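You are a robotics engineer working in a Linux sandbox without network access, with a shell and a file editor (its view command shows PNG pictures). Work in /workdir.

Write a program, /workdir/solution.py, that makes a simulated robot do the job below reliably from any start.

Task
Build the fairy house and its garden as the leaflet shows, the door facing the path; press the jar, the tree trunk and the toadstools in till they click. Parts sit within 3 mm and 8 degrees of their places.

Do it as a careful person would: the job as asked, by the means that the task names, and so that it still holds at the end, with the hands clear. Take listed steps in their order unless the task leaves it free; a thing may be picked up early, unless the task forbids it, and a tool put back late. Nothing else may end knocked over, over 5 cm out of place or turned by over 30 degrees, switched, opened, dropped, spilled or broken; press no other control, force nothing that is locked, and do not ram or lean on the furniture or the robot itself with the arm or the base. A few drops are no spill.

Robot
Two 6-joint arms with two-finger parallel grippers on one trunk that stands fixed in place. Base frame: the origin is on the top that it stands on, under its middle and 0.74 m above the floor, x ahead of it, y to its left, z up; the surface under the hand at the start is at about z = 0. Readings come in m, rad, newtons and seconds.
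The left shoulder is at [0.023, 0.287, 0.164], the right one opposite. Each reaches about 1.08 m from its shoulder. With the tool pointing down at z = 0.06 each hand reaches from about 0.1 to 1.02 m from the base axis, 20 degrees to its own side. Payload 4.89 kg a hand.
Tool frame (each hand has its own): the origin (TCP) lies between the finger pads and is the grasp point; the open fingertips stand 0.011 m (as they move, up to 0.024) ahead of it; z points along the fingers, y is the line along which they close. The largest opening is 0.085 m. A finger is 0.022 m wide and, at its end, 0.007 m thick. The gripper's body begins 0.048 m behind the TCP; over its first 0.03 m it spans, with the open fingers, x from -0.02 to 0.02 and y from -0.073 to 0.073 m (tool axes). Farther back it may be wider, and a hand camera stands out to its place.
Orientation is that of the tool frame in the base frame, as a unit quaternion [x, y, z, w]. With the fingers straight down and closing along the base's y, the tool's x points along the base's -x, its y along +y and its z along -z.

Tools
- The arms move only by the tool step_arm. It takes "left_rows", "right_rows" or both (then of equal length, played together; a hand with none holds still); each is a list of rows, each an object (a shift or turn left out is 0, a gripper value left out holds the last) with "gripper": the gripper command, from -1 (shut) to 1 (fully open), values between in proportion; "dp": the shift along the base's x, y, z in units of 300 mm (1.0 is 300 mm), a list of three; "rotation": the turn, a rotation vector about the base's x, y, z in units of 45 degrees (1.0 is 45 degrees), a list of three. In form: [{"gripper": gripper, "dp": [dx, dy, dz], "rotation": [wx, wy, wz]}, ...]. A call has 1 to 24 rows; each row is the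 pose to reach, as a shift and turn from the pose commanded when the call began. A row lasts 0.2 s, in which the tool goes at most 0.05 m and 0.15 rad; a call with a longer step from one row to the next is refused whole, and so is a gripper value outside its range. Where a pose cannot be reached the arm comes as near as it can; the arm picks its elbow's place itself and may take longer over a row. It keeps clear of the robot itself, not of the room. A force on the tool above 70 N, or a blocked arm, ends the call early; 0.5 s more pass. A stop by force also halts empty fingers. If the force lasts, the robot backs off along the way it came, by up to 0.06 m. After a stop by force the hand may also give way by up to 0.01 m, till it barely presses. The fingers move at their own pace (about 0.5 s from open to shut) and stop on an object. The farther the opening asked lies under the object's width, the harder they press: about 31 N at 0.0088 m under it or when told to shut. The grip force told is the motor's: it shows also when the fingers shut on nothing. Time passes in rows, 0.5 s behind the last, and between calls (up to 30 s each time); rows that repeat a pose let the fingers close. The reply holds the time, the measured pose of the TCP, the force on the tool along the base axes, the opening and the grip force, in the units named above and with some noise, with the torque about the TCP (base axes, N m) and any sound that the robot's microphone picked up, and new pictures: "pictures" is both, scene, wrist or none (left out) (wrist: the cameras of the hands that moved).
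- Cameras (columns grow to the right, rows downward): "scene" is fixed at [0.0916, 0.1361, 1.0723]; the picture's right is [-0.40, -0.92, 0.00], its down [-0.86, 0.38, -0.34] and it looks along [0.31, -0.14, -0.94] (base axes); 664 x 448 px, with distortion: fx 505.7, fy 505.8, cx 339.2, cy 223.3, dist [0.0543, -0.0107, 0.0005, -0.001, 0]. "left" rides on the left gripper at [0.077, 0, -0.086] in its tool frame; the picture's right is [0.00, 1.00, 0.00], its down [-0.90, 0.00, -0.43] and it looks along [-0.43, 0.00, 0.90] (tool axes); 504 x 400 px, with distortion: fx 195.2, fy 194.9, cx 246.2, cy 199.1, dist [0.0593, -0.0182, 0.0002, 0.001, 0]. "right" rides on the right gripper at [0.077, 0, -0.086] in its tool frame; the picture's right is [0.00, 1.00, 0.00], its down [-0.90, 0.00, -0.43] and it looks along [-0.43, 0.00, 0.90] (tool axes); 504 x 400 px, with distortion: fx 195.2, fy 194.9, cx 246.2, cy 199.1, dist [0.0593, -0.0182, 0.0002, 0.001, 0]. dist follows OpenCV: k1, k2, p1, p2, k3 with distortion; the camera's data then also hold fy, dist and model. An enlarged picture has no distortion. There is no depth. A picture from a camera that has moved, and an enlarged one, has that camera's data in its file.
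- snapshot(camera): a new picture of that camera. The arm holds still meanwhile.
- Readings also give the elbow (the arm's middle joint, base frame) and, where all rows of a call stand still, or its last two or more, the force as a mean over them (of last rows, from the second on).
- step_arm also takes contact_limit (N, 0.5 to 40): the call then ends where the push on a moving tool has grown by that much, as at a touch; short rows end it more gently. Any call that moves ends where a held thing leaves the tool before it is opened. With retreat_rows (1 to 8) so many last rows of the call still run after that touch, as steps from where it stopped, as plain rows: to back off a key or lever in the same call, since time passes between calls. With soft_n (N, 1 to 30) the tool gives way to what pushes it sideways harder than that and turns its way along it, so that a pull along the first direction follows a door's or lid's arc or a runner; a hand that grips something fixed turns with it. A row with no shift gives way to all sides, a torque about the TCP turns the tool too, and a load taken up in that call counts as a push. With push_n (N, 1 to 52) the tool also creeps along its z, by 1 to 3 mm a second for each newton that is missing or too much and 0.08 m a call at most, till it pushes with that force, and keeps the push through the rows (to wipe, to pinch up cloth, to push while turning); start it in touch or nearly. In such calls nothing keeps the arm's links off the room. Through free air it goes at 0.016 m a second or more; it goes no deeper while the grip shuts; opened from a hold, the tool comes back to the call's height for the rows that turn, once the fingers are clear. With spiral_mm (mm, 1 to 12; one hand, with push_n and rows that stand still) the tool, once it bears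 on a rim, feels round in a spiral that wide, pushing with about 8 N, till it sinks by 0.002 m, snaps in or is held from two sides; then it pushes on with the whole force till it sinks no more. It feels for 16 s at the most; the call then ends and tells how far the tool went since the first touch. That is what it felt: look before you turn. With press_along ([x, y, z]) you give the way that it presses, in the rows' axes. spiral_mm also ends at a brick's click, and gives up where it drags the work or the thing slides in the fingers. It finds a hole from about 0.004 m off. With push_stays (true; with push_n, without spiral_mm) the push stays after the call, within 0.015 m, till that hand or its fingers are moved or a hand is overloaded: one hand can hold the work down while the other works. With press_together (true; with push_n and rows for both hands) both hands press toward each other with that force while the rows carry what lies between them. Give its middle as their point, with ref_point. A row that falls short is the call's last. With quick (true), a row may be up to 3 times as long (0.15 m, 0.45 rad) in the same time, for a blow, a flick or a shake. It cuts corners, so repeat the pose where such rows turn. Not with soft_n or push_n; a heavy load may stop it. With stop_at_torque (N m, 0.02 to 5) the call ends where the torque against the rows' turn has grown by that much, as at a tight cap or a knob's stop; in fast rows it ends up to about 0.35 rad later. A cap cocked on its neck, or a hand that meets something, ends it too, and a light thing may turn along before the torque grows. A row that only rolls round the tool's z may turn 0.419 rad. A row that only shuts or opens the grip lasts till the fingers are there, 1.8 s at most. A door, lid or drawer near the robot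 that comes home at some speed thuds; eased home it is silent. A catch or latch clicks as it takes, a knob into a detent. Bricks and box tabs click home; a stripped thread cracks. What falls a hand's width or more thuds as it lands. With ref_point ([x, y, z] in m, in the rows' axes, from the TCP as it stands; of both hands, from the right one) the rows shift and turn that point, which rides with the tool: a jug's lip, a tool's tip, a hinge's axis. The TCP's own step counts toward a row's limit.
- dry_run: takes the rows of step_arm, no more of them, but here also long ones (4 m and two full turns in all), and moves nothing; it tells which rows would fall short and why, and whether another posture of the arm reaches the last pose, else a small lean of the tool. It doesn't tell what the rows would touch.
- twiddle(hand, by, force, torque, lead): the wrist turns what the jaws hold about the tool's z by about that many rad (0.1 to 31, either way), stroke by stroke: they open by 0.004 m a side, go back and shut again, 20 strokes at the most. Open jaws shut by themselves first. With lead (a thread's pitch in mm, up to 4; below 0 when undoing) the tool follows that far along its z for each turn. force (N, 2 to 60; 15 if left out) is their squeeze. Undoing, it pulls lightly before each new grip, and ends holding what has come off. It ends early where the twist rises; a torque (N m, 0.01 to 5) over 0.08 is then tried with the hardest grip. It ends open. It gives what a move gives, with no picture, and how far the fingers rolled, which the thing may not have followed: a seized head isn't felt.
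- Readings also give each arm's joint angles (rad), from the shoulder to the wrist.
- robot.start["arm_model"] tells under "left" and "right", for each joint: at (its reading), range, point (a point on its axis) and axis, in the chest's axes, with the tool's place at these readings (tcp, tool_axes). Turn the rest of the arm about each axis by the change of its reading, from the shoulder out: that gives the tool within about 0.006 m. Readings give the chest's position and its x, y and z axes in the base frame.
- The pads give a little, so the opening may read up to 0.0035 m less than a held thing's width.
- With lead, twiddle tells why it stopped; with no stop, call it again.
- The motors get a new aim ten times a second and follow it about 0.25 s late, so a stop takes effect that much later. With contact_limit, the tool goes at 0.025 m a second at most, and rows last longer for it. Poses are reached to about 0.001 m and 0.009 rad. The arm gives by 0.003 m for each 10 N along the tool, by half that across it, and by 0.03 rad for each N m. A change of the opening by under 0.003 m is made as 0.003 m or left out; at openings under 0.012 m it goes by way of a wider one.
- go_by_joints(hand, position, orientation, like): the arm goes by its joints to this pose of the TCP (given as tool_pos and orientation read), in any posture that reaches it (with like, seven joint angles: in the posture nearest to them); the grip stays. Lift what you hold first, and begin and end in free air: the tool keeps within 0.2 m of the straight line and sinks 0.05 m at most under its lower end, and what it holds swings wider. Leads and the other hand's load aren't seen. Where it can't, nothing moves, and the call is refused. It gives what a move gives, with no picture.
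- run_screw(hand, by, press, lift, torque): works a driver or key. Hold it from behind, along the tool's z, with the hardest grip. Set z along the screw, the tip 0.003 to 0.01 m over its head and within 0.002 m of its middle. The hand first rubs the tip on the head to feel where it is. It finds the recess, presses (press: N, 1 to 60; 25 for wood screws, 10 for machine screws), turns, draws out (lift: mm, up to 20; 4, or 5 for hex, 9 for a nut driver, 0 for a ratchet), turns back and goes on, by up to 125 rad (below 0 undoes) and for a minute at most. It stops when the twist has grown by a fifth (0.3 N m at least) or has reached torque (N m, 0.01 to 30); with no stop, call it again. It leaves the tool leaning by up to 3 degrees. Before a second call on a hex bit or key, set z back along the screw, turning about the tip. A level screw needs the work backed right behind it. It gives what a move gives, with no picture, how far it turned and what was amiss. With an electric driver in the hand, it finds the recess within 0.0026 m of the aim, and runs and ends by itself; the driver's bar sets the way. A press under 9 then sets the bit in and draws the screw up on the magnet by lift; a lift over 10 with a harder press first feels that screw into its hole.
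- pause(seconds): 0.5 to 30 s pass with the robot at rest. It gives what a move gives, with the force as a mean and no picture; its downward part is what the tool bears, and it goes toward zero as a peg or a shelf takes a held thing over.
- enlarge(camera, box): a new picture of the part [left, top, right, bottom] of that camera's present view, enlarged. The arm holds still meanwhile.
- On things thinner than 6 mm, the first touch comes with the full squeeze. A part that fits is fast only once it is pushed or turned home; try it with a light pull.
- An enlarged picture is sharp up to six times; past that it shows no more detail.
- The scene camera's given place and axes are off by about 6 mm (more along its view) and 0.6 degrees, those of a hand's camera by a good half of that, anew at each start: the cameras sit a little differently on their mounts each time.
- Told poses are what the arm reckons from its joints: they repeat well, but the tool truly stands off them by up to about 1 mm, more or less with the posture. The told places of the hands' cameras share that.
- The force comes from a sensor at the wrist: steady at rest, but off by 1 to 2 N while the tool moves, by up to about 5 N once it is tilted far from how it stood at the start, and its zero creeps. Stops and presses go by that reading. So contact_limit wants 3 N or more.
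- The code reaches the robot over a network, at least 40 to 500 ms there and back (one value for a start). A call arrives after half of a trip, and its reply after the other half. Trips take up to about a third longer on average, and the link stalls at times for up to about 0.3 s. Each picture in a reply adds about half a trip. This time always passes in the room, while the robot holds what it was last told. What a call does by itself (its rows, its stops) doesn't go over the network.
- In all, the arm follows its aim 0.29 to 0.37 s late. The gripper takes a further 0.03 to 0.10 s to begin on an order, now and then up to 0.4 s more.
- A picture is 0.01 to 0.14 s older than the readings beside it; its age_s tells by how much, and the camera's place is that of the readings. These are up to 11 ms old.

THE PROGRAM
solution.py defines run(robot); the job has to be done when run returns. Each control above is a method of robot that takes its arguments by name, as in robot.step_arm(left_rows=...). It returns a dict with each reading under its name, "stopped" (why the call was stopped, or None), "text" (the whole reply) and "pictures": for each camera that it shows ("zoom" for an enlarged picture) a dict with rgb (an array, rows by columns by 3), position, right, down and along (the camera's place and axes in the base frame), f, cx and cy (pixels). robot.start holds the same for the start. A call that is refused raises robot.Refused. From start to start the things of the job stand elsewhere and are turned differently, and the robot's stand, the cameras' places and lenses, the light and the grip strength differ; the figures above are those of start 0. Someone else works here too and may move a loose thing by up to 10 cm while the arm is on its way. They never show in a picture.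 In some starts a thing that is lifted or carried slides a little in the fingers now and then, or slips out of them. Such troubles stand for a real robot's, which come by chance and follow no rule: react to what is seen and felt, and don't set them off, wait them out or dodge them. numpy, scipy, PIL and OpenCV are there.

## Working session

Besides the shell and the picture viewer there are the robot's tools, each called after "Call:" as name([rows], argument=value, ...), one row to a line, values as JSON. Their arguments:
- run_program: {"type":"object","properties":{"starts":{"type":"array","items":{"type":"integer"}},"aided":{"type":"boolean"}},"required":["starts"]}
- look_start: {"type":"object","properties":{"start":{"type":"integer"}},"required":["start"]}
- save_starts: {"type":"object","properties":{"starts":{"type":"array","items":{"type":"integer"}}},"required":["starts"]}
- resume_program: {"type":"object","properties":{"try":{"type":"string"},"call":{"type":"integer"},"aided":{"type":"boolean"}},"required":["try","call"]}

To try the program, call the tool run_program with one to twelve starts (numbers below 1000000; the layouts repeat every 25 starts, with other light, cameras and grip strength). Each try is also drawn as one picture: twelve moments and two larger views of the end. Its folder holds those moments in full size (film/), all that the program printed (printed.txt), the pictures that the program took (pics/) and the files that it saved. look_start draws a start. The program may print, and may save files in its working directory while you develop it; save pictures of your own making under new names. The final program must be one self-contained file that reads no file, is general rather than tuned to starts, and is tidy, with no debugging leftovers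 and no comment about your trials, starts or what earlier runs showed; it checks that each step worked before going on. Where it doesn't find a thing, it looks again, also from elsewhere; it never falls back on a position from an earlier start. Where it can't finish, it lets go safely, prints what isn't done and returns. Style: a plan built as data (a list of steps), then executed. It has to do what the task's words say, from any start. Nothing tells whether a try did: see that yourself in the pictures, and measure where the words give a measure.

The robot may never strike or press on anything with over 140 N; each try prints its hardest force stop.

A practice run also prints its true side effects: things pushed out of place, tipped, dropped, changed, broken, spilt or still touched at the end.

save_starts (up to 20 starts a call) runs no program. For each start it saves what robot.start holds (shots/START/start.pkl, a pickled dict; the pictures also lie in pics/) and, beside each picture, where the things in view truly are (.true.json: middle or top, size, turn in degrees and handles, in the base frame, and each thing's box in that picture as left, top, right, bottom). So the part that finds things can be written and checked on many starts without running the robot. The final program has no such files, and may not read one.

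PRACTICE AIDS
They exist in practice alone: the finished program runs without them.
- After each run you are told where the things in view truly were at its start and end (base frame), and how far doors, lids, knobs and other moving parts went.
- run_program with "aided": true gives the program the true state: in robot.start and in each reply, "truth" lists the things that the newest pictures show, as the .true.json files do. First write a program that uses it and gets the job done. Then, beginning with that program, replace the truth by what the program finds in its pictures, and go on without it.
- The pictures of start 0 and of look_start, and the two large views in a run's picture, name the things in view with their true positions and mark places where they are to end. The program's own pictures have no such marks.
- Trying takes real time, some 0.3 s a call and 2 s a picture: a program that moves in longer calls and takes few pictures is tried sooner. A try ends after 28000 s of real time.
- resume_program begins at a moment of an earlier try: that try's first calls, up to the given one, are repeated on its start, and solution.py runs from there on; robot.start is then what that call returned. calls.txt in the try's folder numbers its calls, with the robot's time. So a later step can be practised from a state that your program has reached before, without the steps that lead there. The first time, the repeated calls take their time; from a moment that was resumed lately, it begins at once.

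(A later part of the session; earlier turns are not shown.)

```bash
cd /workdir; cat src/00_head.py src/10_shapes.py src/20_arm.py
```

```text
"""Builds the fairy house and its garden in the leaflet's order.

Every part has a shape model.  The hand cameras fit these models to pictures, a planner
chooses a hand and a grasp that suit both the place where a part lies and its seat, and
each step is looked at afterwards and repeated until the part sits where it should.
Lengths are in metres, except in the tables that say millimetres; poses are 4x4 matrices.
"""
from collections import namedtuple
from contextlib import suppress
from dataclasses import dataclass, replace
from functools import cached_property, lru_cache
from itertools import product

import cv2
import numpy as np
from numpy.linalg import inv, norm
from scipy import fft
from scipy.spatial import ConvexHull
from scipy.spatial.transform import Rotation

MM = 0.001
UP = np.array([0.0, 0.0, 1.0])


class Setback(Exception):
    """An action did not work out; the caller looks again and tries anew."""


# ---------------------------------------------------------------- geometry

def shift(x=0.0, y=0.0, z=0.0):
    pose = np.eye(4)
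    pose[:3, 3] = x, y, z
    return pose


@lru_cache(maxsize=4096)
def turn(axis, degrees):
    pose = np.eye(4)
    pose[:3, :3] = Rotation.from_euler(axis, degrees, degrees=True).as_matrix()
    return pose


def twist(vector):
    """The pose for a shift (first three numbers) and a rotation vector (last three)."""
    pose = shift(*vector[:3])
    pose[:3, :3] = cv2.Rodrigues(np.array(vector[3:], float))[0]
    return pose


def moved(pose, points):
    return points @ np.swapaxes(pose[..., :3, :3], -1, -2) + pose[..., None, :3, 3]


def gap(start, end):
    """The shift and the rotation vector, in base axes, that lead from one pose to another."""
    return end[:3, 3] - start[:3, 3], Rotation.from_matrix(end[:3, :3] @ start[:3, :3].T).as_rotvec()


def unit(vectors):
    return vectors / np.maximum(norm(vectors, axis=-1, keepdims=True), 1e-12)


def angle(a, b):
    return np.degrees(np.arccos(np.clip(np.sum(unit(a) * unit(b), axis=-1), -1, 1)))


def heading(vector):
    return float(np.degrees(np.arctan2(vector[1], vector[0])))


def direction(azimuth, lean):
    """The unit vector that leans away from the vertical towards an azimuth."""
    return (turn("z", azimuth) @ turn("y", lean))[:3, 2]


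def tool_facing(yaw, pitch=0.0):
    """Fingers down, then leant about the closing line, then turned about the vertical."""
    return turn("z", yaw) @ turn("y", 180 + pitch)


# ---------------------------------------------------------------- shapes (millimetres)

@dataclass(eq=False)
class Piece:
    """A convex piece of one colour.  A piece with `faces` is a print on a surface that faces that way."""
    colour: str
    points: np.ndarray
    faces: np.ndarray = None

    @cached_property
    def planes(self):
        return np.unique(ConvexHull(self.points).equations.round(7), axis=0)

    @cached_property
    def middle(self):
        return (self.points.min(axis=0) + self.points.max(axis=0)) / 2

    @cached_property
    def size(self):
        return np.ptp(self.points, axis=0).max()

    def contains(self, points, slack=0.0):
        return (points @ self.planes[:, :3].T + self.planes[:, 3] < slack).all(axis=-1)


def circle(count):
    angles = np.arange(count) * 2 * np.pi / count
    return np.c_[np.cos(angles), np.sin(angles)]


def lathe(colour, *profile, at=(0, 0)):
    """A solid of revolution from (radius, height) pairs."""
    rim = circle(48 if max(profile)[0] > 12 else 24)
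    return Piece(colour, np.vstack([np.c_[at + r * rim, np.full(len(rim), h)] for r, h in profile]) * MM)


def arc(radius, height, middle, start=-90, end=90):
    """The (radius, height) pairs along an ellipse, between two latitudes."""
    return [(radius * np.cos(a), middle + height * np.sin(a)) for a in np.radians(np.linspace(start, end, 11))]


def solid(colour, corners):
    return Piece(colour, np.array(list(corners), float) * MM)


def picket(x):
    outline = [(-3.6, 11), (3.6, 11), (3.6, 39), (0, 44), (-3.6, 39)]
    return solid("white", [(x + across, y, z) for across, z in outline for y in (-3.15, 3.15)])


def plate(colour, length, width, height, corner):
    rim = corner * circle(32)
    rim += np.sign(rim + 1e-6) * [length / 2 - corner, width / 2 - corner]
    return solid(colour, [(*p, z) for p in rim for z in (0, height)])


def spot(colour, radii, height, at=(0, 0), faces=UP):
    return Piece(colour, np.c_[at + circle(48) * radii, np.full(48, height)] * MM, faces)


def peg(radius, x=0):
    return lathe("peg", (radius - 0.8, 0), (radius, 1), (radius, 11), at=(x, 0))


def toadstool(colour):
    return [peg(4), lathe("cream", (6.6, 11), (5.6, 28.6)),
            lathe(colour, (12.6, 28.6), (13.05, 31.5), (12, 35.3), (10.1, 38.6), (7, 41.1), (3, 42.3))]


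def hoop(radius, height, tube):
    """A half ring of tube that stands in the x-z plane."""
    rings = [moved(shift(z=height) @ turn("y", -a), np.insert(tube * circle(16) + (radius, 0), 2, 0, axis=1))
             for a in range(0, 181, 20)]
    return [Piece("pink", np.vstack(pair) * MM) for pair in zip(rings, rings[1:])]


STOOL_SEATS = [(-58, -22), (58, -22), (78, 53)]
TRUNK_SEAT, RING = (-86, 54), (0, 30)
SMALL_HOLES = [(s * x, y) for s in (-1, 1) for x, y in [(17, -68), (50, -68), (94, -68), (107, -36), (107, 8)]]
TAIL = solid("blue", [(x, y, z + d) for x in (-2.9, 2.9) for y, z in ((5, 18), (12.9, 22.7)) for d in (-1, 1)])

SHAPES = {
    "slab": [plate("lawn", 240, 170, 22, 12.7)]
            + [spot("white", (9.35, 6.1), 22.5, (2 * (i % 2) - 1, -7 - 14 * i)) for i in range(6)]
            + [spot("dark", 3.5, 22, at) for at in SMALL_HOLES]
            + [spot("dark", 4.5, 22, at) for at in STOOL_SEATS + [TRUNK_SEAT]]
            + [lathe("wood", (28.8, 22), (28.8, 32), at=RING), spot("dark", 25.5, 32, RING), spot("wood", 21.5, 32, RING)],
    "board": [plate("wood", 200, 240, 18, 6)],
    "leaflet": [solid("paper", [(x, y, z) for x in (-210, 210) for y, z in ((0, 0), (135, 265), (140, 263), (5, 0))])],
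    "candle": [lathe("white", (17.9, 0), (17.9, 17.5), (17, 19)),
               lathe("yellow", (3, 19), (4.3, 23.5), (3.2, 30.5), (0.3, 37.5))],
    "jar": [lathe("cream", (29, 15), (29, 75.5)), spot("white", 29, 75.5), spot("white", 29, 15, faces=-UP),
            lathe("glass", (25, 0), (25, 15)), lathe("glass", (29, 75.5), (27, 78))],
    "yellow toadstool": toadstool("yellow"),
    "red toadstool": toadstool("red"),
    "trunk": [peg(4), lathe("bark", (8.5, 11), (6.5, 51)), lathe("peg", (3, 51), (3, 70), (2.2, 71))],
    "crown": [lathe("leaf", *arc(21.4, 22.9, 19, -56, 56)), spot("dark", 3.4, 38), spot("dark", 3.4, 0, faces=-UP)],
    "bird": [peg(3), lathe("blue", (4.8, 11), (7.3, 14), (8.15, 18), (7.2, 22), (4.8, 25.2)),
             lathe("blue", *arc(5.55, 5.55, 28.5), at=(0, -1.9)), TAIL,
             solid("yellow", [(0, -11.7, 28.7)] + [(x, -5.5, 28.7 + z) for x, z in 2.2 * circle(8)])],
    "roof": [lathe("red", (43.1, 0), (42.2, 5), (39.7, 10), (36, 16), (31, 22), (24, 27), (14, 31), (8, 33)),
             lathe("grey", (10.5, 31), (10.5, 50)), spot("dark", 3.4, 50)],
    "pot": [peg(3), lathe("clay", (7.5, 11), (6.8, 26)), lathe("clay", (8, 26), (8, 30)), spot("grey", 5.5, 30)],
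    "fence": [peg(3, -22), peg(3, 22)] + [picket(x) for x in range(-22, 23, 11)]
             + [solid("white", product((-29, 29), (-2, 2), (h - 2, h + 2))) for h in (19.8, 33)],
    "arch": [peg(3, -17), peg(3, 17)] + hoop(17, 47.7, 4.3)
            + [lathe("pink", (4.3, 11), (4.3, 47.7), at=(x, 0)) for x in (-17, 17)],
}
SUPPORTS = ("slab", "board", "leaflet")
PEG_LENGTH = 0.011


@dataclass(eq=False)
class Thing:
    name: str
    kind: str
    pose: np.ndarray = None         # None while it is not known, or the thing is in a hand
    lost_at: np.ndarray = None
    built: bool = False
    clicked: bool = False
    facing_known: bool = True

    @property
    def pieces(self):
        return SHAPES[self.kind]

    @cached_property
    def points(self):
        return np.vstack([piece.points for piece in self.pieces])

    @cached_property
    def middle(self):
        return (self.points.min(axis=0) + self.points.max(axis=0)) / 2

    @cached_property
    def radius(self):
        return norm(self.points - self.middle, axis=1).max()

    @property
    def centre(self):
        return moved(self.pose, self.middle)[0]

    @property
    def top(self):
        return moved(self.pose, self.points[:, 2].max() * UP)[0]

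    def upright(self, pose):
        """The pose with a slight lean taken out."""
        axis = pose[:3, 2] * np.sign(pose[2, 2])
        if angle(axis, UP) > 7:
            return pose
        middle = shift(*moved(pose, self.middle)[0])
        return middle @ twist(np.r_[0, 0, 0, np.cross(axis, UP)]) @ inv(middle) @ pose


# ---------------------------------------------------------------- arms and grippers

SHOULDER = np.array([0.06, -0.42, 0.164])      # of the right arm; the left arm is its mirror image
UPPER_ARM, FOREARM, WRIST_SIDE, WRIST_STEP, WRIST_TO_TCP = 0.425, 0.392, 0.134, 0.1, 0.242
JOINT_RANGES = np.array([(-2.0, 2.0), (-1.5, 1.85), (0.35, 2.8), (-1.05, 4.65), (0.35, 2.8), (-2.95, 2.95)])
MIRROR = {"right": np.diag([1.0, 1, 1, 1]), "left": np.diag([1.0, -1, 1, 1])}
OTHER = {"right": "left", "left": "right"}
WIDEST = 0.085
CAMERA = shift(0.077, 0, -0.0855) @ turn("y", -25.65) @ turn("z", 90)


def arm_plane(swing):
    """The forward and the sideways direction of the plane in which the arm bends."""
    cos, sin = np.cos(swing), np.sin(swing)
    return np.stack([cos, sin, 0 * cos], -1), np.stack([-sin, cos, 0 * cos], -1)


def joints_for(hand, tools):
    """The joint angles for tool poses; not-a-number where a pose is out of reach."""
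    tools = MIRROR[hand] @ tools @ MIRROR[hand]
    x, z = tools[..., :3, 0], tools[..., :3, 2]
    wrist = tools[..., :3, 3] - WRIST_TO_TCP * z - SHOULDER
    with np.errstate(invalid="ignore"):
        out = norm(wrist[..., :2], axis=-1)
        swing = np.arctan2(wrist[..., 1], wrist[..., 0]) - np.arcsin(WRIST_SIDE / np.where(out > 0.16, out, np.nan))
        ahead, side = arm_plane(swing)
        lean = np.arctan2(-np.sum(z * ahead, -1), -z[..., 2])
        step = np.cos(lean)[..., None] * ahead - np.sin(lean)[..., None] * UP
        reach = wrist - WRIST_STEP * step
        far, high = np.sum(reach * ahead, -1), reach[..., 2]
        elbow = np.arccos((far ** 2 + high ** 2 - UPPER_ARM ** 2 - FOREARM ** 2) / (2 * UPPER_ARM * FOREARM))
        lift = np.arctan2(far, high) - np.arctan2(FOREARM * np.sin(elbow), UPPER_ARM + FOREARM * np.cos(elbow))
        roll = np.arctan2(np.sum(x * np.cross(step, z), -1), -np.sum(x * step, -1))
        joints = np.stack([swing, lift, elbow, lift + elbow - lean, np.arccos(np.sum(z * side, -1)), roll], -1)
    within = ((joints >= JOINT_RANGES[:, 0]) & (joints <= JOINT_RANGES[:, 1])).all(axis=-1)
    return np.where(within[..., None], joints, np.nan)


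def posture(hand, joints):
    """The tool poses for joint angles, and balls (x, y, z, radius) round the arm's root and its outer end."""
    swing, lift, elbow, bend, sway, roll = joints.T[..., None]
    ahead, side = arm_plane(swing[:, 0])
    upper = np.sin(lift) * ahead + np.cos(lift) * UP
    fore = np.sin(lift + elbow) * ahead + np.cos(lift + elbow) * UP
    lean = lift + elbow - bend
    step = np.cos(lean) * ahead - np.sin(lean) * UP
    z = np.cos(sway) * side - np.sin(sway) * (np.cos(lean) * UP + np.sin(lean) * ahead)
    x = np.sin(roll) * np.cross(step, z) - np.cos(roll) * step
    y = np.cross(z, x)
    base = SHOULDER + 0 * z
    knee = base + UPPER_ARM * upper + FOREARM * fore
    wrist = knee + WRIST_SIDE * side + WRIST_STEP * step
    tcp = wrist + WRIST_TO_TCP * z
    tools = np.tile(np.eye(4), (len(z), 1, 1))
    tools[:, :3] = np.stack([x, y, z, tcp], -1)

    def balls(*rods):
        chain = [np.c_[a + t * (b - a), np.full(len(z), r)] for a, b, r, n in rods for t in np.linspace(0, 1, n)]
        return np.stack(chain, axis=1) @ MIRROR[hand]

    root = balls((base - 0.13 * UP, base + 0.02 * UP, 0.06, 5), (base + 0.038 * side, base + 0.158 * side, 0.06, 4),
                 (base + 0.138 * side, base + 0.138 * side + UPPER_ARM * upper, 0.05, 14))
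    end = balls((knee - FOREARM * fore, knee - 0.03 * fore, 0.042, 10), (knee - 0.013 * side, knee + 0.127 * side, 0.04, 5),
                (wrist - 0.11 * step, wrist + 0.01 * step, 0.04, 4), (wrist - 0.02 * z, tcp - 0.09 * z, 0.04, 7),
                (tcp - 0.07 * z - 0.055 * y, tcp - 0.07 * z + 0.055 * y, 0.02, 4),
                (tcp - 0.05 * y, tcp + 0.05 * y, 0.015, 4), (tcp + 0.08 * x - 0.093 * z, tcp, 0.025, 1))
    return MIRROR[hand] @ tools @ MIRROR[hand], root, end


def apart(balls, others):
    """The least distance between two sets of balls."""
    between = norm(balls[..., :, None, :3] - others[..., None, :, :3], axis=-1)
    return (between - balls[..., :, None, 3] - others[..., None, :, 3]).min(axis=(-1, -2))


def fingertip(opening):
    """How far the fingertips stand ahead of the TCP."""
    return float(np.sqrt(0.0571 ** 2 - (opening / 2 - 0.005) ** 2)) - 0.0321


def skin(xs, ys, zs, pitch):
    """Points on the faces of a box, and on those of its mirror image on the other finger's side."""
    axes = [np.linspace(a, b, int(np.ceil(abs(b - a) / pitch)) + 1) for a, b in (xs, ys, zs)]
    points = np.array(list(product(*axes)))
    points = points[((points == points.min(axis=0)) | (points == points.max(axis=0))).any(axis=1)]
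    return [points, points * (1, -1, 1)]


Gripper = namedtuple("Gripper", "fingers body pieces")


@lru_cache(maxsize=None)
def gripper(opening):
    """Points on the fingers and on the rest of the hand, and the pieces that its own camera sees."""
    inner, tip = opening / 2, fingertip(opening)
    fingers = (skin((-0.011, 0.011), (inner, inner + 0.0075), (tip - 0.006, tip), 0.004)
               + skin((-0.011, 0.011), (inner, inner + 0.015), (tip - 0.038, tip - 0.008), 0.005))
    links = (skin((-0.016, 0.016), (inner, inner + 0.03), (tip - 0.055, tip - 0.042), 0.01)
             + skin((-0.02, 0.02), (0.0, 0.04 + opening / 2.6), (-0.08, -0.045), 0.012))
    camera = skin((0.062, 0.094), (0.0, 0.022), (-0.112, -0.078), 0.012)
    barrel = [np.c_[0.038 * circle(20), np.full(20, z)] for z in np.arange(-0.15, -0.06, 0.012)]
    return Gripper(np.vstack(fingers), np.vstack(links + camera + barrel), [Piece("hand", p) for p in fingers + links])
```

```bash
cd /workdir; cat src/30_room.py src/40_motion.py
```

```text
# ---------------------------------------------------------------- what the arms must keep clear of

CELL, MAP_CORNER, MAP_SIZE = 0.002, np.array([-0.3, -0.9]), (600, 950)
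NEAREST_WALL, WALL_BEHIND_LEAFLET, SIDE_WALL = 0.685, 0.225, -0.69
SHELF_DEPTH, SHELF_HEIGHT = 0.235, 0.585
ABOVE_LEAFLET, ABOVE_PARTS = 0.28, 0.115
CAMERA_POLE = np.array([(x, 0.0, z, 0.06) for x in (-0.03, 0.02) for z in np.arange(0, 1.0, 0.06)])
FINGER_ROOM = (0.002, 0.004, 0.006, 0.010)
UNDERSIDE = np.array([direction(a, lean) for a in range(0, 360, 45) for lean in (90, 135)] + [-UP])


class Relief:
    """A height map of the given things.  Whatever stays above it can also rise straight up."""

    def __init__(self, things):
        self.heights = np.zeros(MAP_SIZE, np.float32)
        self.grown = {0: self.heights}
        for thing in things:
            for piece in thing.pieces:
                if piece.faces is None:
                    self.add(piece, thing.pose)

    def add(self, piece, pose):
        corners = (moved(pose, piece.points)[:, :2] - MAP_CORNER) / CELL
        low = np.clip(np.floor(corners.min(axis=0)), 0, MAP_SIZE).astype(int)
        high = np.clip(np.ceil(corners.max(axis=0)) + 1, 0, MAP_SIZE).astype(int)
        window = slice(low[0], high[0]), slice(low[1], high[1])
        planes = piece.planes @ inv(pose)
        room = -(np.moveaxis(np.mgrid[window], 0, -1) * CELL + MAP_CORNER) @ planes[:, :2].T - planes[:, 3]
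        upper = planes[:, 2] > 1e-6
        top = (room[..., upper] / planes[upper, 2]).min(axis=-1)
        bottom = (room[..., ~upper] / np.minimum(planes[~upper, 2], -1e-6)).max(axis=-1)
        self.heights[window] = np.maximum(self.heights[window], np.where(bottom <= top, top, 0))

    def at(self, points, margin=0.0):
        """The greatest height within a margin of each point."""
        cells = round(margin / CELL)
        if cells not in self.grown:
            disc = np.hypot(*np.mgrid[-cells:cells + 1, -cells:cells + 1]) <= cells + 0.45
            self.grown[cells] = cv2.dilate(self.heights, disc.astype(np.uint8))
        index = np.clip(np.rint((points[..., :2] - MAP_CORNER) / CELL).astype(int), 0, np.subtract(MAP_SIZE, 1))
        return self.grown[cells][index[..., 0], index[..., 1]]

    def below(self, points, margin, height):
        """Whether each set of points keeps a margin to the sides and a height above everything."""
        return (points[..., 2] >= self.at(points, margin) + height).all(axis=-1)


class Room:
    """The things whose places are known, the walls, and the robot itself."""

    def __init__(self, things):
        self.things = {thing.name: thing for thing in things}
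        self.parts = [thing for thing in things if thing.kind not in SUPPORTS]
        self.slab, self.leaflet = self.things["slab"], self.things["leaflet"]
        self.held = None
        self.resting_arm = {}
        self.reliefs = {}

    def known(self, but=None):
        return [thing for thing in self.things.values() if thing.pose is not None and thing is not but]

    def missing(self):
        return [part for part in self.parts if part.pose is None and part is not self.held]

    def relief_of(self, things):
        key = b"".join(thing.pose.tobytes() for thing in things)
        if key not in self.reliefs:
            self.reliefs = dict(list(self.reliefs.items())[-2:])
            self.reliefs[key] = Relief(things)
        return self.reliefs[key]

    def relief(self, but=None):
        return self.relief_of(self.known(but))

    def ground(self):
        return self.relief_of([thing for thing in self.known() if thing.kind in SUPPORTS])

    def reachable(self, hand, tools):
        """Whether the arm can take each tool pose, clear of the robot, the walls, the shelf and the things."""
        joints = joints_for(hand, tools)
        free = ~np.isnan(joints[:, 0])
        if free.any():
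            _, root, end = posture(hand, joints[free])
            wall = max(NEAREST_WALL, 0 if self.leaflet.pose is None else self.leaflet.pose[0, 3] + WALL_BEHIND_LEAFLET)
            x, y, z, radius = np.moveaxis(np.concatenate([root, end], axis=1), -1, 0)
            shelf = (x + radius > wall - SHELF_DEPTH) & (z + radius > SHELF_HEIGHT)
            good = ~(shelf | (x + radius > wall - 0.02) | (y - radius < SIDE_WALL)).any(axis=1)
            good &= apart(end[:, 4:], root) > 0.034
            good &= apart(end, np.vstack([CAMERA_POLE, self.resting_arm[OTHER[hand]]])) > 0.04
            links = end[:, :24, None]
            under = (links[..., :3] + links[..., 3:] * UNDERSIDE).reshape(len(end), -1, 3)
            free[free] = good & self.relief().below(under, 0.016, 0.012)
        return free

    def finger_room(self, hand, tools, opening, but=None):
        """The sideways room that the fingers have in each tool pose; 0 where the pose is not possible."""
        fingers, body, _ = gripper(round(opening, 3))
        relief = self.relief(but)
        free = ~np.isnan(joints_for(hand, tools)[:, 0])
        free[free] = relief.below(moved(tools[free], fingers), FINGER_ROOM[0], 0.0012)
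        free[free] = relief.below(moved(tools[free], body), 0.006, 0.005)
        free[free] = self.reachable(hand, tools[free])
        room = np.zeros(len(tools))
        points = moved(tools[free], fingers)
        room[free] = np.max([margin * relief.below(points, margin, 0.0012) for margin in FINGER_ROOM], axis=0)
        return room

    def aloft(self, hand, tools, opening, load=None):
        """Whether the hand, with the points of what it carries, is well clear of everything in each pose."""
        points = moved(tools, np.vstack(gripper(round(opening, 3))[:2] + (() if load is None else (load,))))
        floor = ABOVE_LEAFLET if self.leaflet.pose is None else ABOVE_PARTS if self.missing() else 0
        free = self.relief().below(points, 0.016, 0.015) & (points[..., 2].min(axis=-1, initial=1) > floor)
        free[free] = self.reachable(hand, tools[free])
        return free

    def hover(self, hand, tool, opening, load=None):
        """The lowest pose straight above a tool pose in which the hand is well clear of everything."""
        tools = np.array([shift(z=height) @ tool for height in np.arange(0.016, 0.3, 0.004)])
        for tool in tools[self.aloft(hand, tools, opening, load)]:
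            return shift(z=0.002) @ tool
        raise Setback("there is no room for the hand above the place")

    def in_sight(self, hand, tools, target, radius):
        """Whether the arms leave the hand's camera a free view of a ball, from each of some reachable tool poses."""
        along = np.linspace(0, 0.9, 10)[:, None]
        cone = target + along * ((tools @ CAMERA)[:, None, :3, 3] - target)
        cone = np.concatenate([cone, np.broadcast_to(min(radius, 0.03) * (1 - along), (len(tools), 10, 1))], axis=-1)
        _, root, end = posture(hand, joints_for(hand, tools))
        return np.min([apart(cone, balls) for balls in (root, end[:, :19], self.resting_arm[OTHER[hand]])], axis=0) > 0

    def free_spots(self, thing, count):
        """Level places, well apart, where the thing can be put down with the most room round it."""
        relief, middle = self.relief(thing), self.slab.centre
        spots = np.array(list(product(np.arange(0.18, self.leaflet.pose[0, 3], 0.015),
                                      middle[1] + np.arange(-0.36, 0.36, 0.015), [0.0])))
        spots[:, 2] = relief.at(spots)
        radii = np.arange(0.004, 0.11, 0.008)
        rises = relief.at(spots[:, None, None] + radii[:, None, None] * np.c_[circle(48), np.zeros(48)], 0.004)
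        rises = rises - spots[:, 2, None, None]
        level = (np.abs(rises[:, radii < thing.radius + 0.01]) < 0.001).all(axis=(1, 2)) & (spots[:, 2] < 0.025)
        crowding = np.clip(rises.max(axis=2) / 0.03, 0, 1) @ (0.004 / radii)
        cost = 3 * crowding + 2 * norm(spots - thing.centre, axis=1) + 2 * norm(spots - middle, axis=1)
        chosen = []
        for spot in spots[level][np.argsort(cost[level])]:
            if len(chosen) < count and all(norm(spot - other) > 0.05 for other in chosen):
                chosen.append(spot)
        return chosen


# ---------------------------------------------------------------- moving the arms

PARKED = {"left": shift(0.38, 0.58, 0.27) @ tool_facing(0), "right": shift(0.38, -0.52, 0.27) @ tool_facing(0)}
ROW_SHIFT, ROW_TURN, ROWS_A_CALL = 0.04, 0.135, 20
TOUCH = 4.5


def line(start, end, step=ROW_SHIFT):
    """Evenly spaced poses after `start`, up to `end`."""
    offset, spin = gap(start, end)
    count = int(max(1, np.ceil(norm(offset) / step), np.ceil(norm(spin) / ROW_TURN)))
    origin = shift(*start[:3, 3])
    return np.array([origin @ twist(np.r_[offset, spin] * t) @ inv(origin) @ start
                     for t in np.arange(1, count + 1) / count])


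def swing(hand, start, end):
    """Poses after `start`, up to `end`, for an even motion of the joints, if both are within reach."""
    first, last = joints_for(hand, np.array([start, end]))
    if np.isnan(first + last).any():
        return line(start, end)

    def poses(count):
        return posture(hand, np.linspace(first, last, count + 1))[0]

    trial = poses(12)
    longest = max(max(norm(offset) / ROW_SHIFT, norm(spin) / ROW_TURN) for offset, spin in map(gap, trial, trial[1:]))
    return poses(int(np.ceil(max(12 * longest, np.abs(last - first).max() / 0.2, 1))))[1:]


def raised(pose, height):
    return shift(z=max(0.0, height - pose[2, 3])) @ pose


class Arms:
    """Moves one arm at a time while the other is parked."""

    def __init__(self, robot, room):
        self.robot, self.room = robot, room
        self.reading = robot.start
        self.active = None
        self.load = None
        for hand, pose in PARKED.items():
            room.resting_arm[hand] = np.concatenate(posture(hand, joints_for(hand, pose[None]))[1:], axis=1)[0]

    def tool(self, hand):
        pose = shift(*self.reading[hand + "_tool_pos"])
        pose[:3, :3] = Rotation.from_quat(self.reading[hand + "_orientation"]).as_matrix()
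        return pose

    def opening(self, hand):
        return float(np.clip(self.reading[hand + "_width"], 0, WIDEST))

    def step(self, hand, poses, **options):
        """Runs one call's worth of poses, and tells why it was stopped, if it was."""
        rows = [{"dp": list(offset / 0.3), "rotation": list(spin / (np.pi / 4))}
                for offset, spin in (gap(self.tool(hand), pose) for pose in poses)]
        return self.send(hand, rows, **options)

    def send(self, hand, rows, **options):
        try:
            self.reading = self.robot.step_arm(**{hand + "_rows": rows}, **options)
        except self.robot.Refused as refusal:
            raise Setback(f"the robot refused a move ({refusal})")
        return self.reading["stopped"]

    def follow(self, hand, poses):
        """Moves through free air."""
        for part in np.array_split(poses, int(np.ceil(len(poses) / ROWS_A_CALL))):
            stopped = self.step(hand, [*part, part[-1]])
            if stopped or norm(gap(self.tool(hand), part[-1])[0]) > 0.008:
                raise Setback(stopped or "the arm fell short of its aim")

    def straight(self, hand, pose, step=ROW_SHIFT):
        self.follow(hand, line(self.tool(hand), pose, step))

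    def lower(self, hand, pose):
        """Goes down to a pose until something is touched, slowly at the end; gives the height still to go."""
        near = shift(z=min(0.012, self.tool(hand)[2, 3] - pose[2, 3])) @ pose
        poses = np.r_[line(self.tool(hand), near, 0.005), line(near, pose, 0.002)]
        for part in np.array_split(poses, int(np.ceil(len(poses) / ROWS_A_CALL))):
            if self.step(hand, [*part, part[-1]], contact_limit=TOUCH):
                break
        return self.tool(hand)[2, 3] - pose[2, 3]

    def push(self, hand, force, **options):
        """Pushes straight down, and tells whether something clicked."""
        self.send(hand, [{}] * 5, push_n=force, press_along=[0, 0, -1], **options)
        return any(line.startswith("heard") and ("snap" in line or "click" in line)
                   for line in self.reading["text"].splitlines())

    def grip(self, hand, opening):
        if abs(opening - self.opening(hand)) > 0.002:
            self.send(hand, [{"gripper": float(np.clip(2 * opening / WIDEST - 1, -1, 1))}])

    def route(self, hand, start, end):
        """The lowest free way: straight up, across, straight down.  None if there is none."""
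        for height in np.arange(min(start[2, 3], end[2, 3]), 0.46, 0.025):
            a, b = raised(start, height), raised(end, height)
            if not self.room.reachable(hand, np.r_[line(start, a), line(end, b)]).all():
                continue
            for across in (line(a, b), swing(hand, a, b)):
                finely = np.concatenate([[a]] + [line(p, q, 0.014) for p, q in zip([a, *across], across)])
                if self.room.aloft(hand, finely, self.opening(hand), self.load).all():
                    legs = [(start, line(start, a)), (a, across), (b, line(b, end))]
                    return [poses for first, poses in legs if not np.allclose(first, poses[-1], atol=3e-4)]
        return None

    def take(self, hand):
        if self.active not in (None, hand):
            self.park()
        self.active = hand

    def go(self, hand, end):
        self.take(hand)
        legs = self.route(hand, self.tool(hand), end)
        for x, height in product((0.38, 0.3), (0.26, 0.32)):
            if legs is None:
                between = MIRROR[hand] @ shift(x, -0.16, height) @ tool_facing(0) @ MIRROR[hand]
                halves = self.route(hand, self.tool(hand), between), self.route(hand, between, end)
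                legs = None if None in halves else halves[0] + halves[1]
        if legs is None:
            raise Setback("there is no free way for the arm")
        for poses in legs:
            self.follow(hand, poses)

    def park(self):
        if self.active:
            self.go(self.active, PARKED[self.active])
            self.active = None

    def clear_the_table(self):
        for hand, parked in PARKED.items():
            self.straight(hand, parked)
```

```bash
cd /workdir; cat src/45_colour.py src/50_view.py src/55_fit.py
```

```text
# ---------------------------------------------------------------- colours

# Mean and spread of redness, blueness and brightness, as `tints` measures them.
COLOURS = {
    "table": ((-0.03, -0.03, 0.05), (0.05, 0.055, 0.33)),
    "wood": ((0.24, -0.31, -0.07), (0.055, 0.08, 0.3)),
    "lawn": ((-0.35, -0.55, -0.15), (0.07, 0.08, 0.33)),
    "white": ((0.03, -0.04, 0.48), (0.05, 0.055, 0.28)),
    "cream": ((0.06, -0.14, 0.28), (0.05, 0.055, 0.28)),
    "clay": ((0.56, -0.46, -0.4), (0.1, 0.15, 0.45)),
    "bark": ((0.27, -0.18, -0.88), (0.07, 0.08, 0.3)),
    "dark": ((-0.2, -0.3, -1.5), (0.3, 0.3, 0.45)),
    "leaf": ((-0.48, -0.62, -0.6), (0.2, 0.15, 0.38)),
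    "red": ((1.0, -0.1, -0.35), (0.25, 0.12, 0.4)),
    "yellow": ((0.18, -0.95, 0.1), (0.08, 0.28, 0.33)),
    "blue": ((-0.67, 0.25, -0.16), (0.22, 0.08, 0.35)),
    "pink": ((0.57, 0.19, 0.09), (0.1, 0.08, 0.35)),
}
COLOUR_INDEX = {name: index for index, name in enumerate(COLOURS)}
COLOUR_INDEX.update(grey=COLOUR_INDEX["table"], paper=COLOUR_INDEX["white"], peg=COLOUR_INDEX["wood"])
MEANS, SPREADS = np.array(list(COLOURS.values()), np.float32).swapaxes(0, 1)
GROUNDS = [COLOUR_INDEX[name] for name in ("table", "wood", "lawn")]
PASSES_FOR = np.eye(len(COLOURS), dtype=np.float32)      # white takes on the tint of what is near it
PASSES_FOR[[COLOUR_INDEX["cream"], COLOUR_INDEX["table"]], COLOUR_INDEX["white"]] = 0.8, 0.3
OPPONENT = np.array([[0.33, 1.0, -0.5], [0.34, -1.0, -0.5], [0.33, 0.0, 1.0]], np.float32)


def tints(rgb):
    red, green, blue = np.moveaxis(np.log(rgb + np.float32(8)), -1, 0)
    return np.stack([red - green, blue - green, (red + green + blue) / 3], axis=-1)


# ---------------------------------------------------------------- taking pictures

PICTURE = np.array([504, 400])
LEANS = [direction(azimuth, lean) for lean in (14, 27, 45) for azimuth in range(0, 360, 30)] + [UP]
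LOOKS = np.array([tool_facing(yaw, pitch) for yaw in range(-180, 180, 20) for pitch in (-30, -15, 0, 15, 30, 45)])


class View:
    """An undistorted picture from a hand's camera, with the pose of the camera and of the hand."""

    def __init__(self, picture, hand, mount, tool, opening):
        self.rgb = np.asarray(picture["rgb"], np.uint8)
        self.focal, self.middle = picture["f"], np.array([picture["cx"], picture["cy"]])
        self.told = shift(*picture["position"])
        self.told[:3, :3] = np.c_[picture["right"], picture["down"], picture["along"]]
        self.camera = self.told @ mount
        self.hand, self.tool, self.opening = hand, tool, opening
        self.smooth = cv2.GaussianBlur(self.rgb.astype(np.float32), (0, 0), 0.9)
        self.size = np.array(self.rgb.shape[1::-1])
        self.spread = np.degrees(np.arctan(norm(self.size) / 2 / self.focal))
        self.cast = np.zeros(3, np.float32)
        self.balance(self.smooth[::8, ::8].reshape(-1, 3))

    def balance(self, sample):
        """Finds the picture's colour cast and exposure from the large surfaces in it."""
        self.cast[2] = np.median(tints(sample)[:, 2])
        for _ in range(3):
            chances = self.likeness(sample)[:, GROUNDS, None]
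            off = tints(sample)[:, None] - self.cast - MEANS[GROUNDS]
            self.cast += np.sum(chances * off, axis=(0, 1)) / (chances.sum() + 0.1 * len(sample))

    @property
    def eye(self):
        return self.camera[:3, 3]

    def project(self, points):
        local = (points - self.eye) @ self.camera[:3, :3]
        return local[..., :2] / np.maximum(local[..., 2:], 0.01) * self.focal + self.middle

    def shows(self, pixels, border=2):
        return ((pixels > border) & (pixels < self.size - 1 - border)).all(axis=-1)

    def ray(self, pixels):
        return np.insert((pixels - self.middle) / self.focal, 2, 1.0, axis=-1) @ self.camera[:3, :3].T

    def likeness(self, rgb):
        """For each pixel, the chance that it shows each of the colours."""
        seen, weights = tints(rgb).reshape(-1, 3) - self.cast, SPREADS ** -2
        off = seen ** 2 @ weights.T - 2 * seen @ (MEANS * weights).T + np.sum(MEANS ** 2 * weights, axis=1)
        odds = (1 + off / 6) ** -4.5 / SPREADS.prod(axis=1)
        return (odds @ PASSES_FOR / odds.sum(axis=1, keepdims=True)).reshape(*rgb.shape[:-1], -1)


class Eyes:
    def __init__(self, robot, arms):
        self.robot, self.arms, self.room = robot, arms, arms.room
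        self.mounts = {hand: np.eye(4) for hand in PARKED}

    def shoot(self, hand, target, radius):
        """An enlarged picture of the ball round a target, from where the hand is."""
        lens, tool = self.robot.start["pictures"][hand], self.arms.tool(hand)
        local = moved(inv(tool @ CAMERA), target)[0]
        half = np.clip(lens["f"] * radius / local[2], PICTURE[1] / 12, PICTURE[1] / 2) * PICTURE / PICTURE[1]
        middle = np.clip(local[:2] / local[2] * lens["f"] + (lens["cx"], lens["cy"]), half, PICTURE - half)
        box = [int(round(edge)) for edge in (*(middle - half), *(middle + half))]
        picture = self.robot.enlarge(camera=hand, box=box)["pictures"]["zoom"]
        return View(picture, hand, self.mounts[hand], tool, self.arms.opening(hand))

    def viewpoint(self, hand, target, radius, distance, taken=(), lean=27, thing=None):
        """A free tool pose for seeing a target: from a new side, at about this lean, and with little travel."""
        sides = np.array(LEANS)
        cost = np.abs(angle(sides, UP) - lean) / 15
        for view in taken:
            cost = cost + np.maximum(0, 48 - angle(sides, view.eye - target)) / 6
        sight = target + sides[:, None] * np.arange(0.012, 0.25, 0.004)[:, None]
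        cost = cost + 3 * sum(~self.room.relief(thing).below(sight, margin, 0) for margin in (0, 0.01))
        tools, costs = [], []
        for (way, way_cost), farther in product(zip(sides, cost), (0, 0.03, 0.06, 0.1)):
            cameras = shift(*(target + way * (distance + farther))) @ LOOKS @ shift(*-CAMERA[:3, 3])
            local = -way @ (cameras @ CAMERA)[:, :3, :3]
            spread = np.degrees(np.arctan(radius / (distance + farther)))
            across, down = np.degrees(np.arctan2(local[:, :2], local[:, 2:])).T
            framed = (down + min(spread, 22) < 6) & (down > -32) & (np.abs(across) < max(40 - spread, 14))
            tools.append(cameras[framed])
            costs.append((way_cost + 20 * farther + np.abs(across) / 40 + np.abs(down + 14) / 40)[framed])
        tools, costs = np.concatenate(tools), np.concatenate(costs)
        travel = joints_for(hand, tools) - joints_for(hand, self.arms.tool(hand))
        costs = costs + np.nan_to_num(norm(travel, axis=1), nan=99) + angle(tools[:, :3, 2], -UP) / 40
        for batch in np.array_split(np.argsort(costs), len(costs) // 50 + 1):
            for opening in (WIDEST, 0):
                batch = batch[self.room.aloft(hand, tools[batch], opening)]
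            for best in batch[self.room.in_sight(hand, tools[batch], target, radius)] if len(batch) else ():
                return tools[best], costs[best]
        return None, np.inf

    def look(self, hand, target, radius, distance=0.22, **wishes):
        """Goes to a viewpoint and takes a picture; the other hand takes over if this one cannot get there."""
        tool, cost = self.viewpoint(hand, target, radius, distance, **wishes)
        if cost > 9:
            other_tool, other_cost = self.viewpoint(OTHER[hand], target, radius, distance, **wishes)
            if other_cost + 4 < cost:
                hand, tool = OTHER[hand], other_tool
        if tool is None:
            raise Setback("no camera can be brought to see the place")
        self.arms.go(hand, tool)
        self.arms.grip(hand, WIDEST)
        return self.shoot(hand, target, radius)


# ---------------------------------------------------------------- fitting shapes to pictures

Stroke = namedtuple("Stroke", "depth piece points own")
Fit = namedtuple("Fit", "pose mount support")
FREELY = np.array([0.01, 0.01, 0.01, 0.3, 0.3, 0.3])
FLATLY = np.array([0.01, 0.01, 1e-6, 1e-6, 1e-6, 0.1])


def strokes(view, pieces, pose, own, others=()):
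    """The pieces to be painted: not glass, not those sunk into other things, and no prints that face away."""
    found, depth = [], None
    for piece in pieces:
        middle = moved(pose, piece.middle)[0]
        if piece.faces is None:
            sunk = any(host.faces is None and host.size > piece.size and host.contains(local)
                       for other in others if norm(other.centre - middle) < other.radius
                       for local in moved(inv(other.pose), middle) for host in other.pieces)
            depth = None if sunk or piece.colour == "glass" else 9.0 if piece.size > 0.15 else norm(middle - view.eye)
        if depth is not None and (piece.faces is None or unit(view.eye - middle) @ pose[:3, :3] @ piece.faces > 0.3):
            found.append(Stroke(depth, piece, moved(pose, piece.points), own))
    return found


def surroundings(view, others):
    """The strokes for the hand and for the other things in a view."""
    near = [other for other in others
            if angle(other.centre - view.eye, view.ray(view.size / 2)) < view.spread + 70 * other.radius / norm(other.centre - view.eye)]
    return (strokes(view, gripper(round(view.opening, 3)).pieces, view.tool, False)
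            + [stroke for other in near for stroke in strokes(view, other.pieces, other.pose, False, set(near) - {other})])


def paint(layers, project, size):
    """Paints strokes from far to near; gives the image of their numbers (-1 for none) and their outlines."""
    layers = sorted(layers, key=lambda stroke: -stroke.depth)
    image, hulls = np.full(size[::-1], -1, np.int16), []
    for number, stroke in enumerate(layers):
        pixels = np.clip(project(stroke.points), -2e4, 2e4)
        hulls.append(cv2.convexHull(pixels.astype(np.float32), returnPoints=False)[:, 0])
        cv2.fillConvexPoly(image, np.rint(pixels[hulls[-1]] * 16).astype(np.int32), number, shift=4)
    return layers, image, hulls


def outline(layers, view):
    """Points on the visible outlines of a thing's own strokes, their outward normals and their colours."""
    layers, image, hulls = paint(layers, view.project, view.size)
    colours = np.array([stroke.piece.colour for stroke in layers] + ["none"])
    points, normals, inks = [np.zeros((0, 3))], [np.zeros((0, 2))], [colours[:0]]
    for number, (stroke, hull) in enumerate(zip(layers, hulls)):
        if not stroke.own or len(hull) < 3:
            continue
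        corners = stroke.points[np.r_[hull, hull[0]]]
        sides = np.diff(view.project(corners), axis=0)
        run = np.r_[0, np.cumsum(norm(sides, axis=1))]
        along = np.interp(np.linspace(0, run[-1], int(min(run[-1] / 4 + 4, 400)), endpoint=False), run, np.arange(len(run)))
        index = along.astype(int)
        spots = corners[index] + (along - index)[:, None] * (corners[index + 1] - corners[index])
        outward, pixels = unit(sides[index] @ [[0, -1], [1, 0]]), view.project(spots)
        inner, outer = (image[tuple(np.clip(np.rint(pixels + reach * outward), 0, view.size - 1).astype(int).T[::-1])]
                        for reach in (-1.2, 2))
        seen = view.shows(pixels) & (inner == number) & (outer < number) & (colours[outer] != stroke.piece.colour)
        points.append(spots[seen])
        normals.append(outward[seen])
        inks.append(colours[inner[seen]])
    return np.vstack(points), np.vstack(normals), np.concatenate(inks)


def find_edges(view, pixels, normals, inks, reach):
    """How far along its normal the picture's edge lies from each outline pixel, and how clear that edge is."""
    steps = np.linspace(-1, 1, 2 * int(min(reach + 3, 24)) + 1) * (reach + 3)
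    track = (pixels[:, None] + steps[:, None] * normals[:, None]).astype(np.float32)
    profile = cv2.remap(view.smooth, track, None, cv2.INTER_LINEAR, borderMode=cv2.BORDER_REPLICATE)
    slope = norm(np.gradient(profile @ OPPONENT, axis=1), axis=-1) / (profile.mean(axis=(1, 2))[:, None] + 25)
    own = np.take_along_axis(view.likeness(profile), np.array([COLOUR_INDEX[ink] for ink in inks])[:, None, None], -1)[..., 0]
    wide = np.pad(own, ((0, 0), (3, 3)), mode="edge")
    worth = slope * (0.25 + np.maximum(wide[:, :-6] - wide[:, 6:], -0.2)) * np.exp(-0.5 * (steps / reach * 1.3) ** 2)
    worth[:, 1:-1] *= (slope[:, 1:-1] >= slope[:, :-2]) & (slope[:, 1:-1] >= slope[:, 2:])
    best, rows = worth[:, 1:-1].argmax(axis=1) + 1, np.arange(len(pixels))
    before, peak, after = (slope[rows, best + k] for k in (-1, 0, 1))
    fraction = np.clip(0.5 * (before - after) / np.minimum(before - 2 * peak + after, -1e-9), -0.5, 0.5)
    return steps[best] + fraction * (steps[1] - steps[0]), np.clip(worth[rows, best] / 0.02, 0, 1)


def refine(thing, pose, views, others, leeway=FREELY, frame=None, reaches=(4, 3, 2, 1.2, 0.8, 0.8), mount_leeway=1e-6):
    """Moves a thing's outline onto the edges in the views.

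    `leeway` is how far it may be expected to shift along and turn about the axes of `frame`;
    `mount_leeway` is the same for the camera on its mount.  Gives the pose, the mount's change,
    and the share of the outline that has a clear edge under it.
    """
    frame = shift(*moved(pose, thing.middle)[0]) if frame is None else frame
    stiffness = np.r_[leeway, np.broadcast_to(mount_leeway, 6)] ** -2.0
    change, start, cameras, support = np.zeros(12), pose, [view.camera for view in views], 0.0
    settings = [surroundings(view, others) for view in views]
    for reach in reaches:
        rows, misses, weights, scales = [], [], [], []
        for view, setting in zip(views, settings):
            points, normals, inks = outline(setting + strokes(view, thing.pieces, pose, True, others), view)
            if len(points) == 0:
                continue
            local = moved(inv(view.camera), points)
            density = view.focal / local[:, 2]
            miss, clear = find_edges(view, view.project(points), normals, inks, max(reach * MM * density.mean(), 2.0))
            pull = np.c_[normals, -np.sum(normals * local[:, :2], axis=1) / local[:, 2]]
            framed = pull @ view.camera[:3, :3].T @ frame[:3, :3]
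            rows.append(np.c_[framed, np.cross(moved(inv(frame), points), framed), -pull, -np.cross(local, pull)])
            misses.append(miss / density)
            weights.append(clear)
            scales.append(np.maximum(0.3 * reach * MM, 0.6 / density))
        if not rows:
            break
        rows, misses, weights, scales = map(np.concatenate, (rows, misses, weights, scales))
        step = np.zeros(12)
        for _ in range(6):
            trust = weights / (1 + ((misses - rows @ step) / scales) ** 2) / (3 * scales) ** 2
            step = np.linalg.solve(rows.T * trust @ rows + np.diag(stiffness), rows.T * trust @ misses - stiffness * change)
        change += step
        support = float(np.sum(weights * (np.abs(misses - rows @ step) < 2 * scales)) / max(len(weights), 40))
        pose = frame @ twist(change[:6]) @ inv(frame) @ start
        for view, camera in zip(views, cameras):
            view.camera = camera @ twist(change[6:])
    return Fit(pose, twist(change[6:]), support)
```

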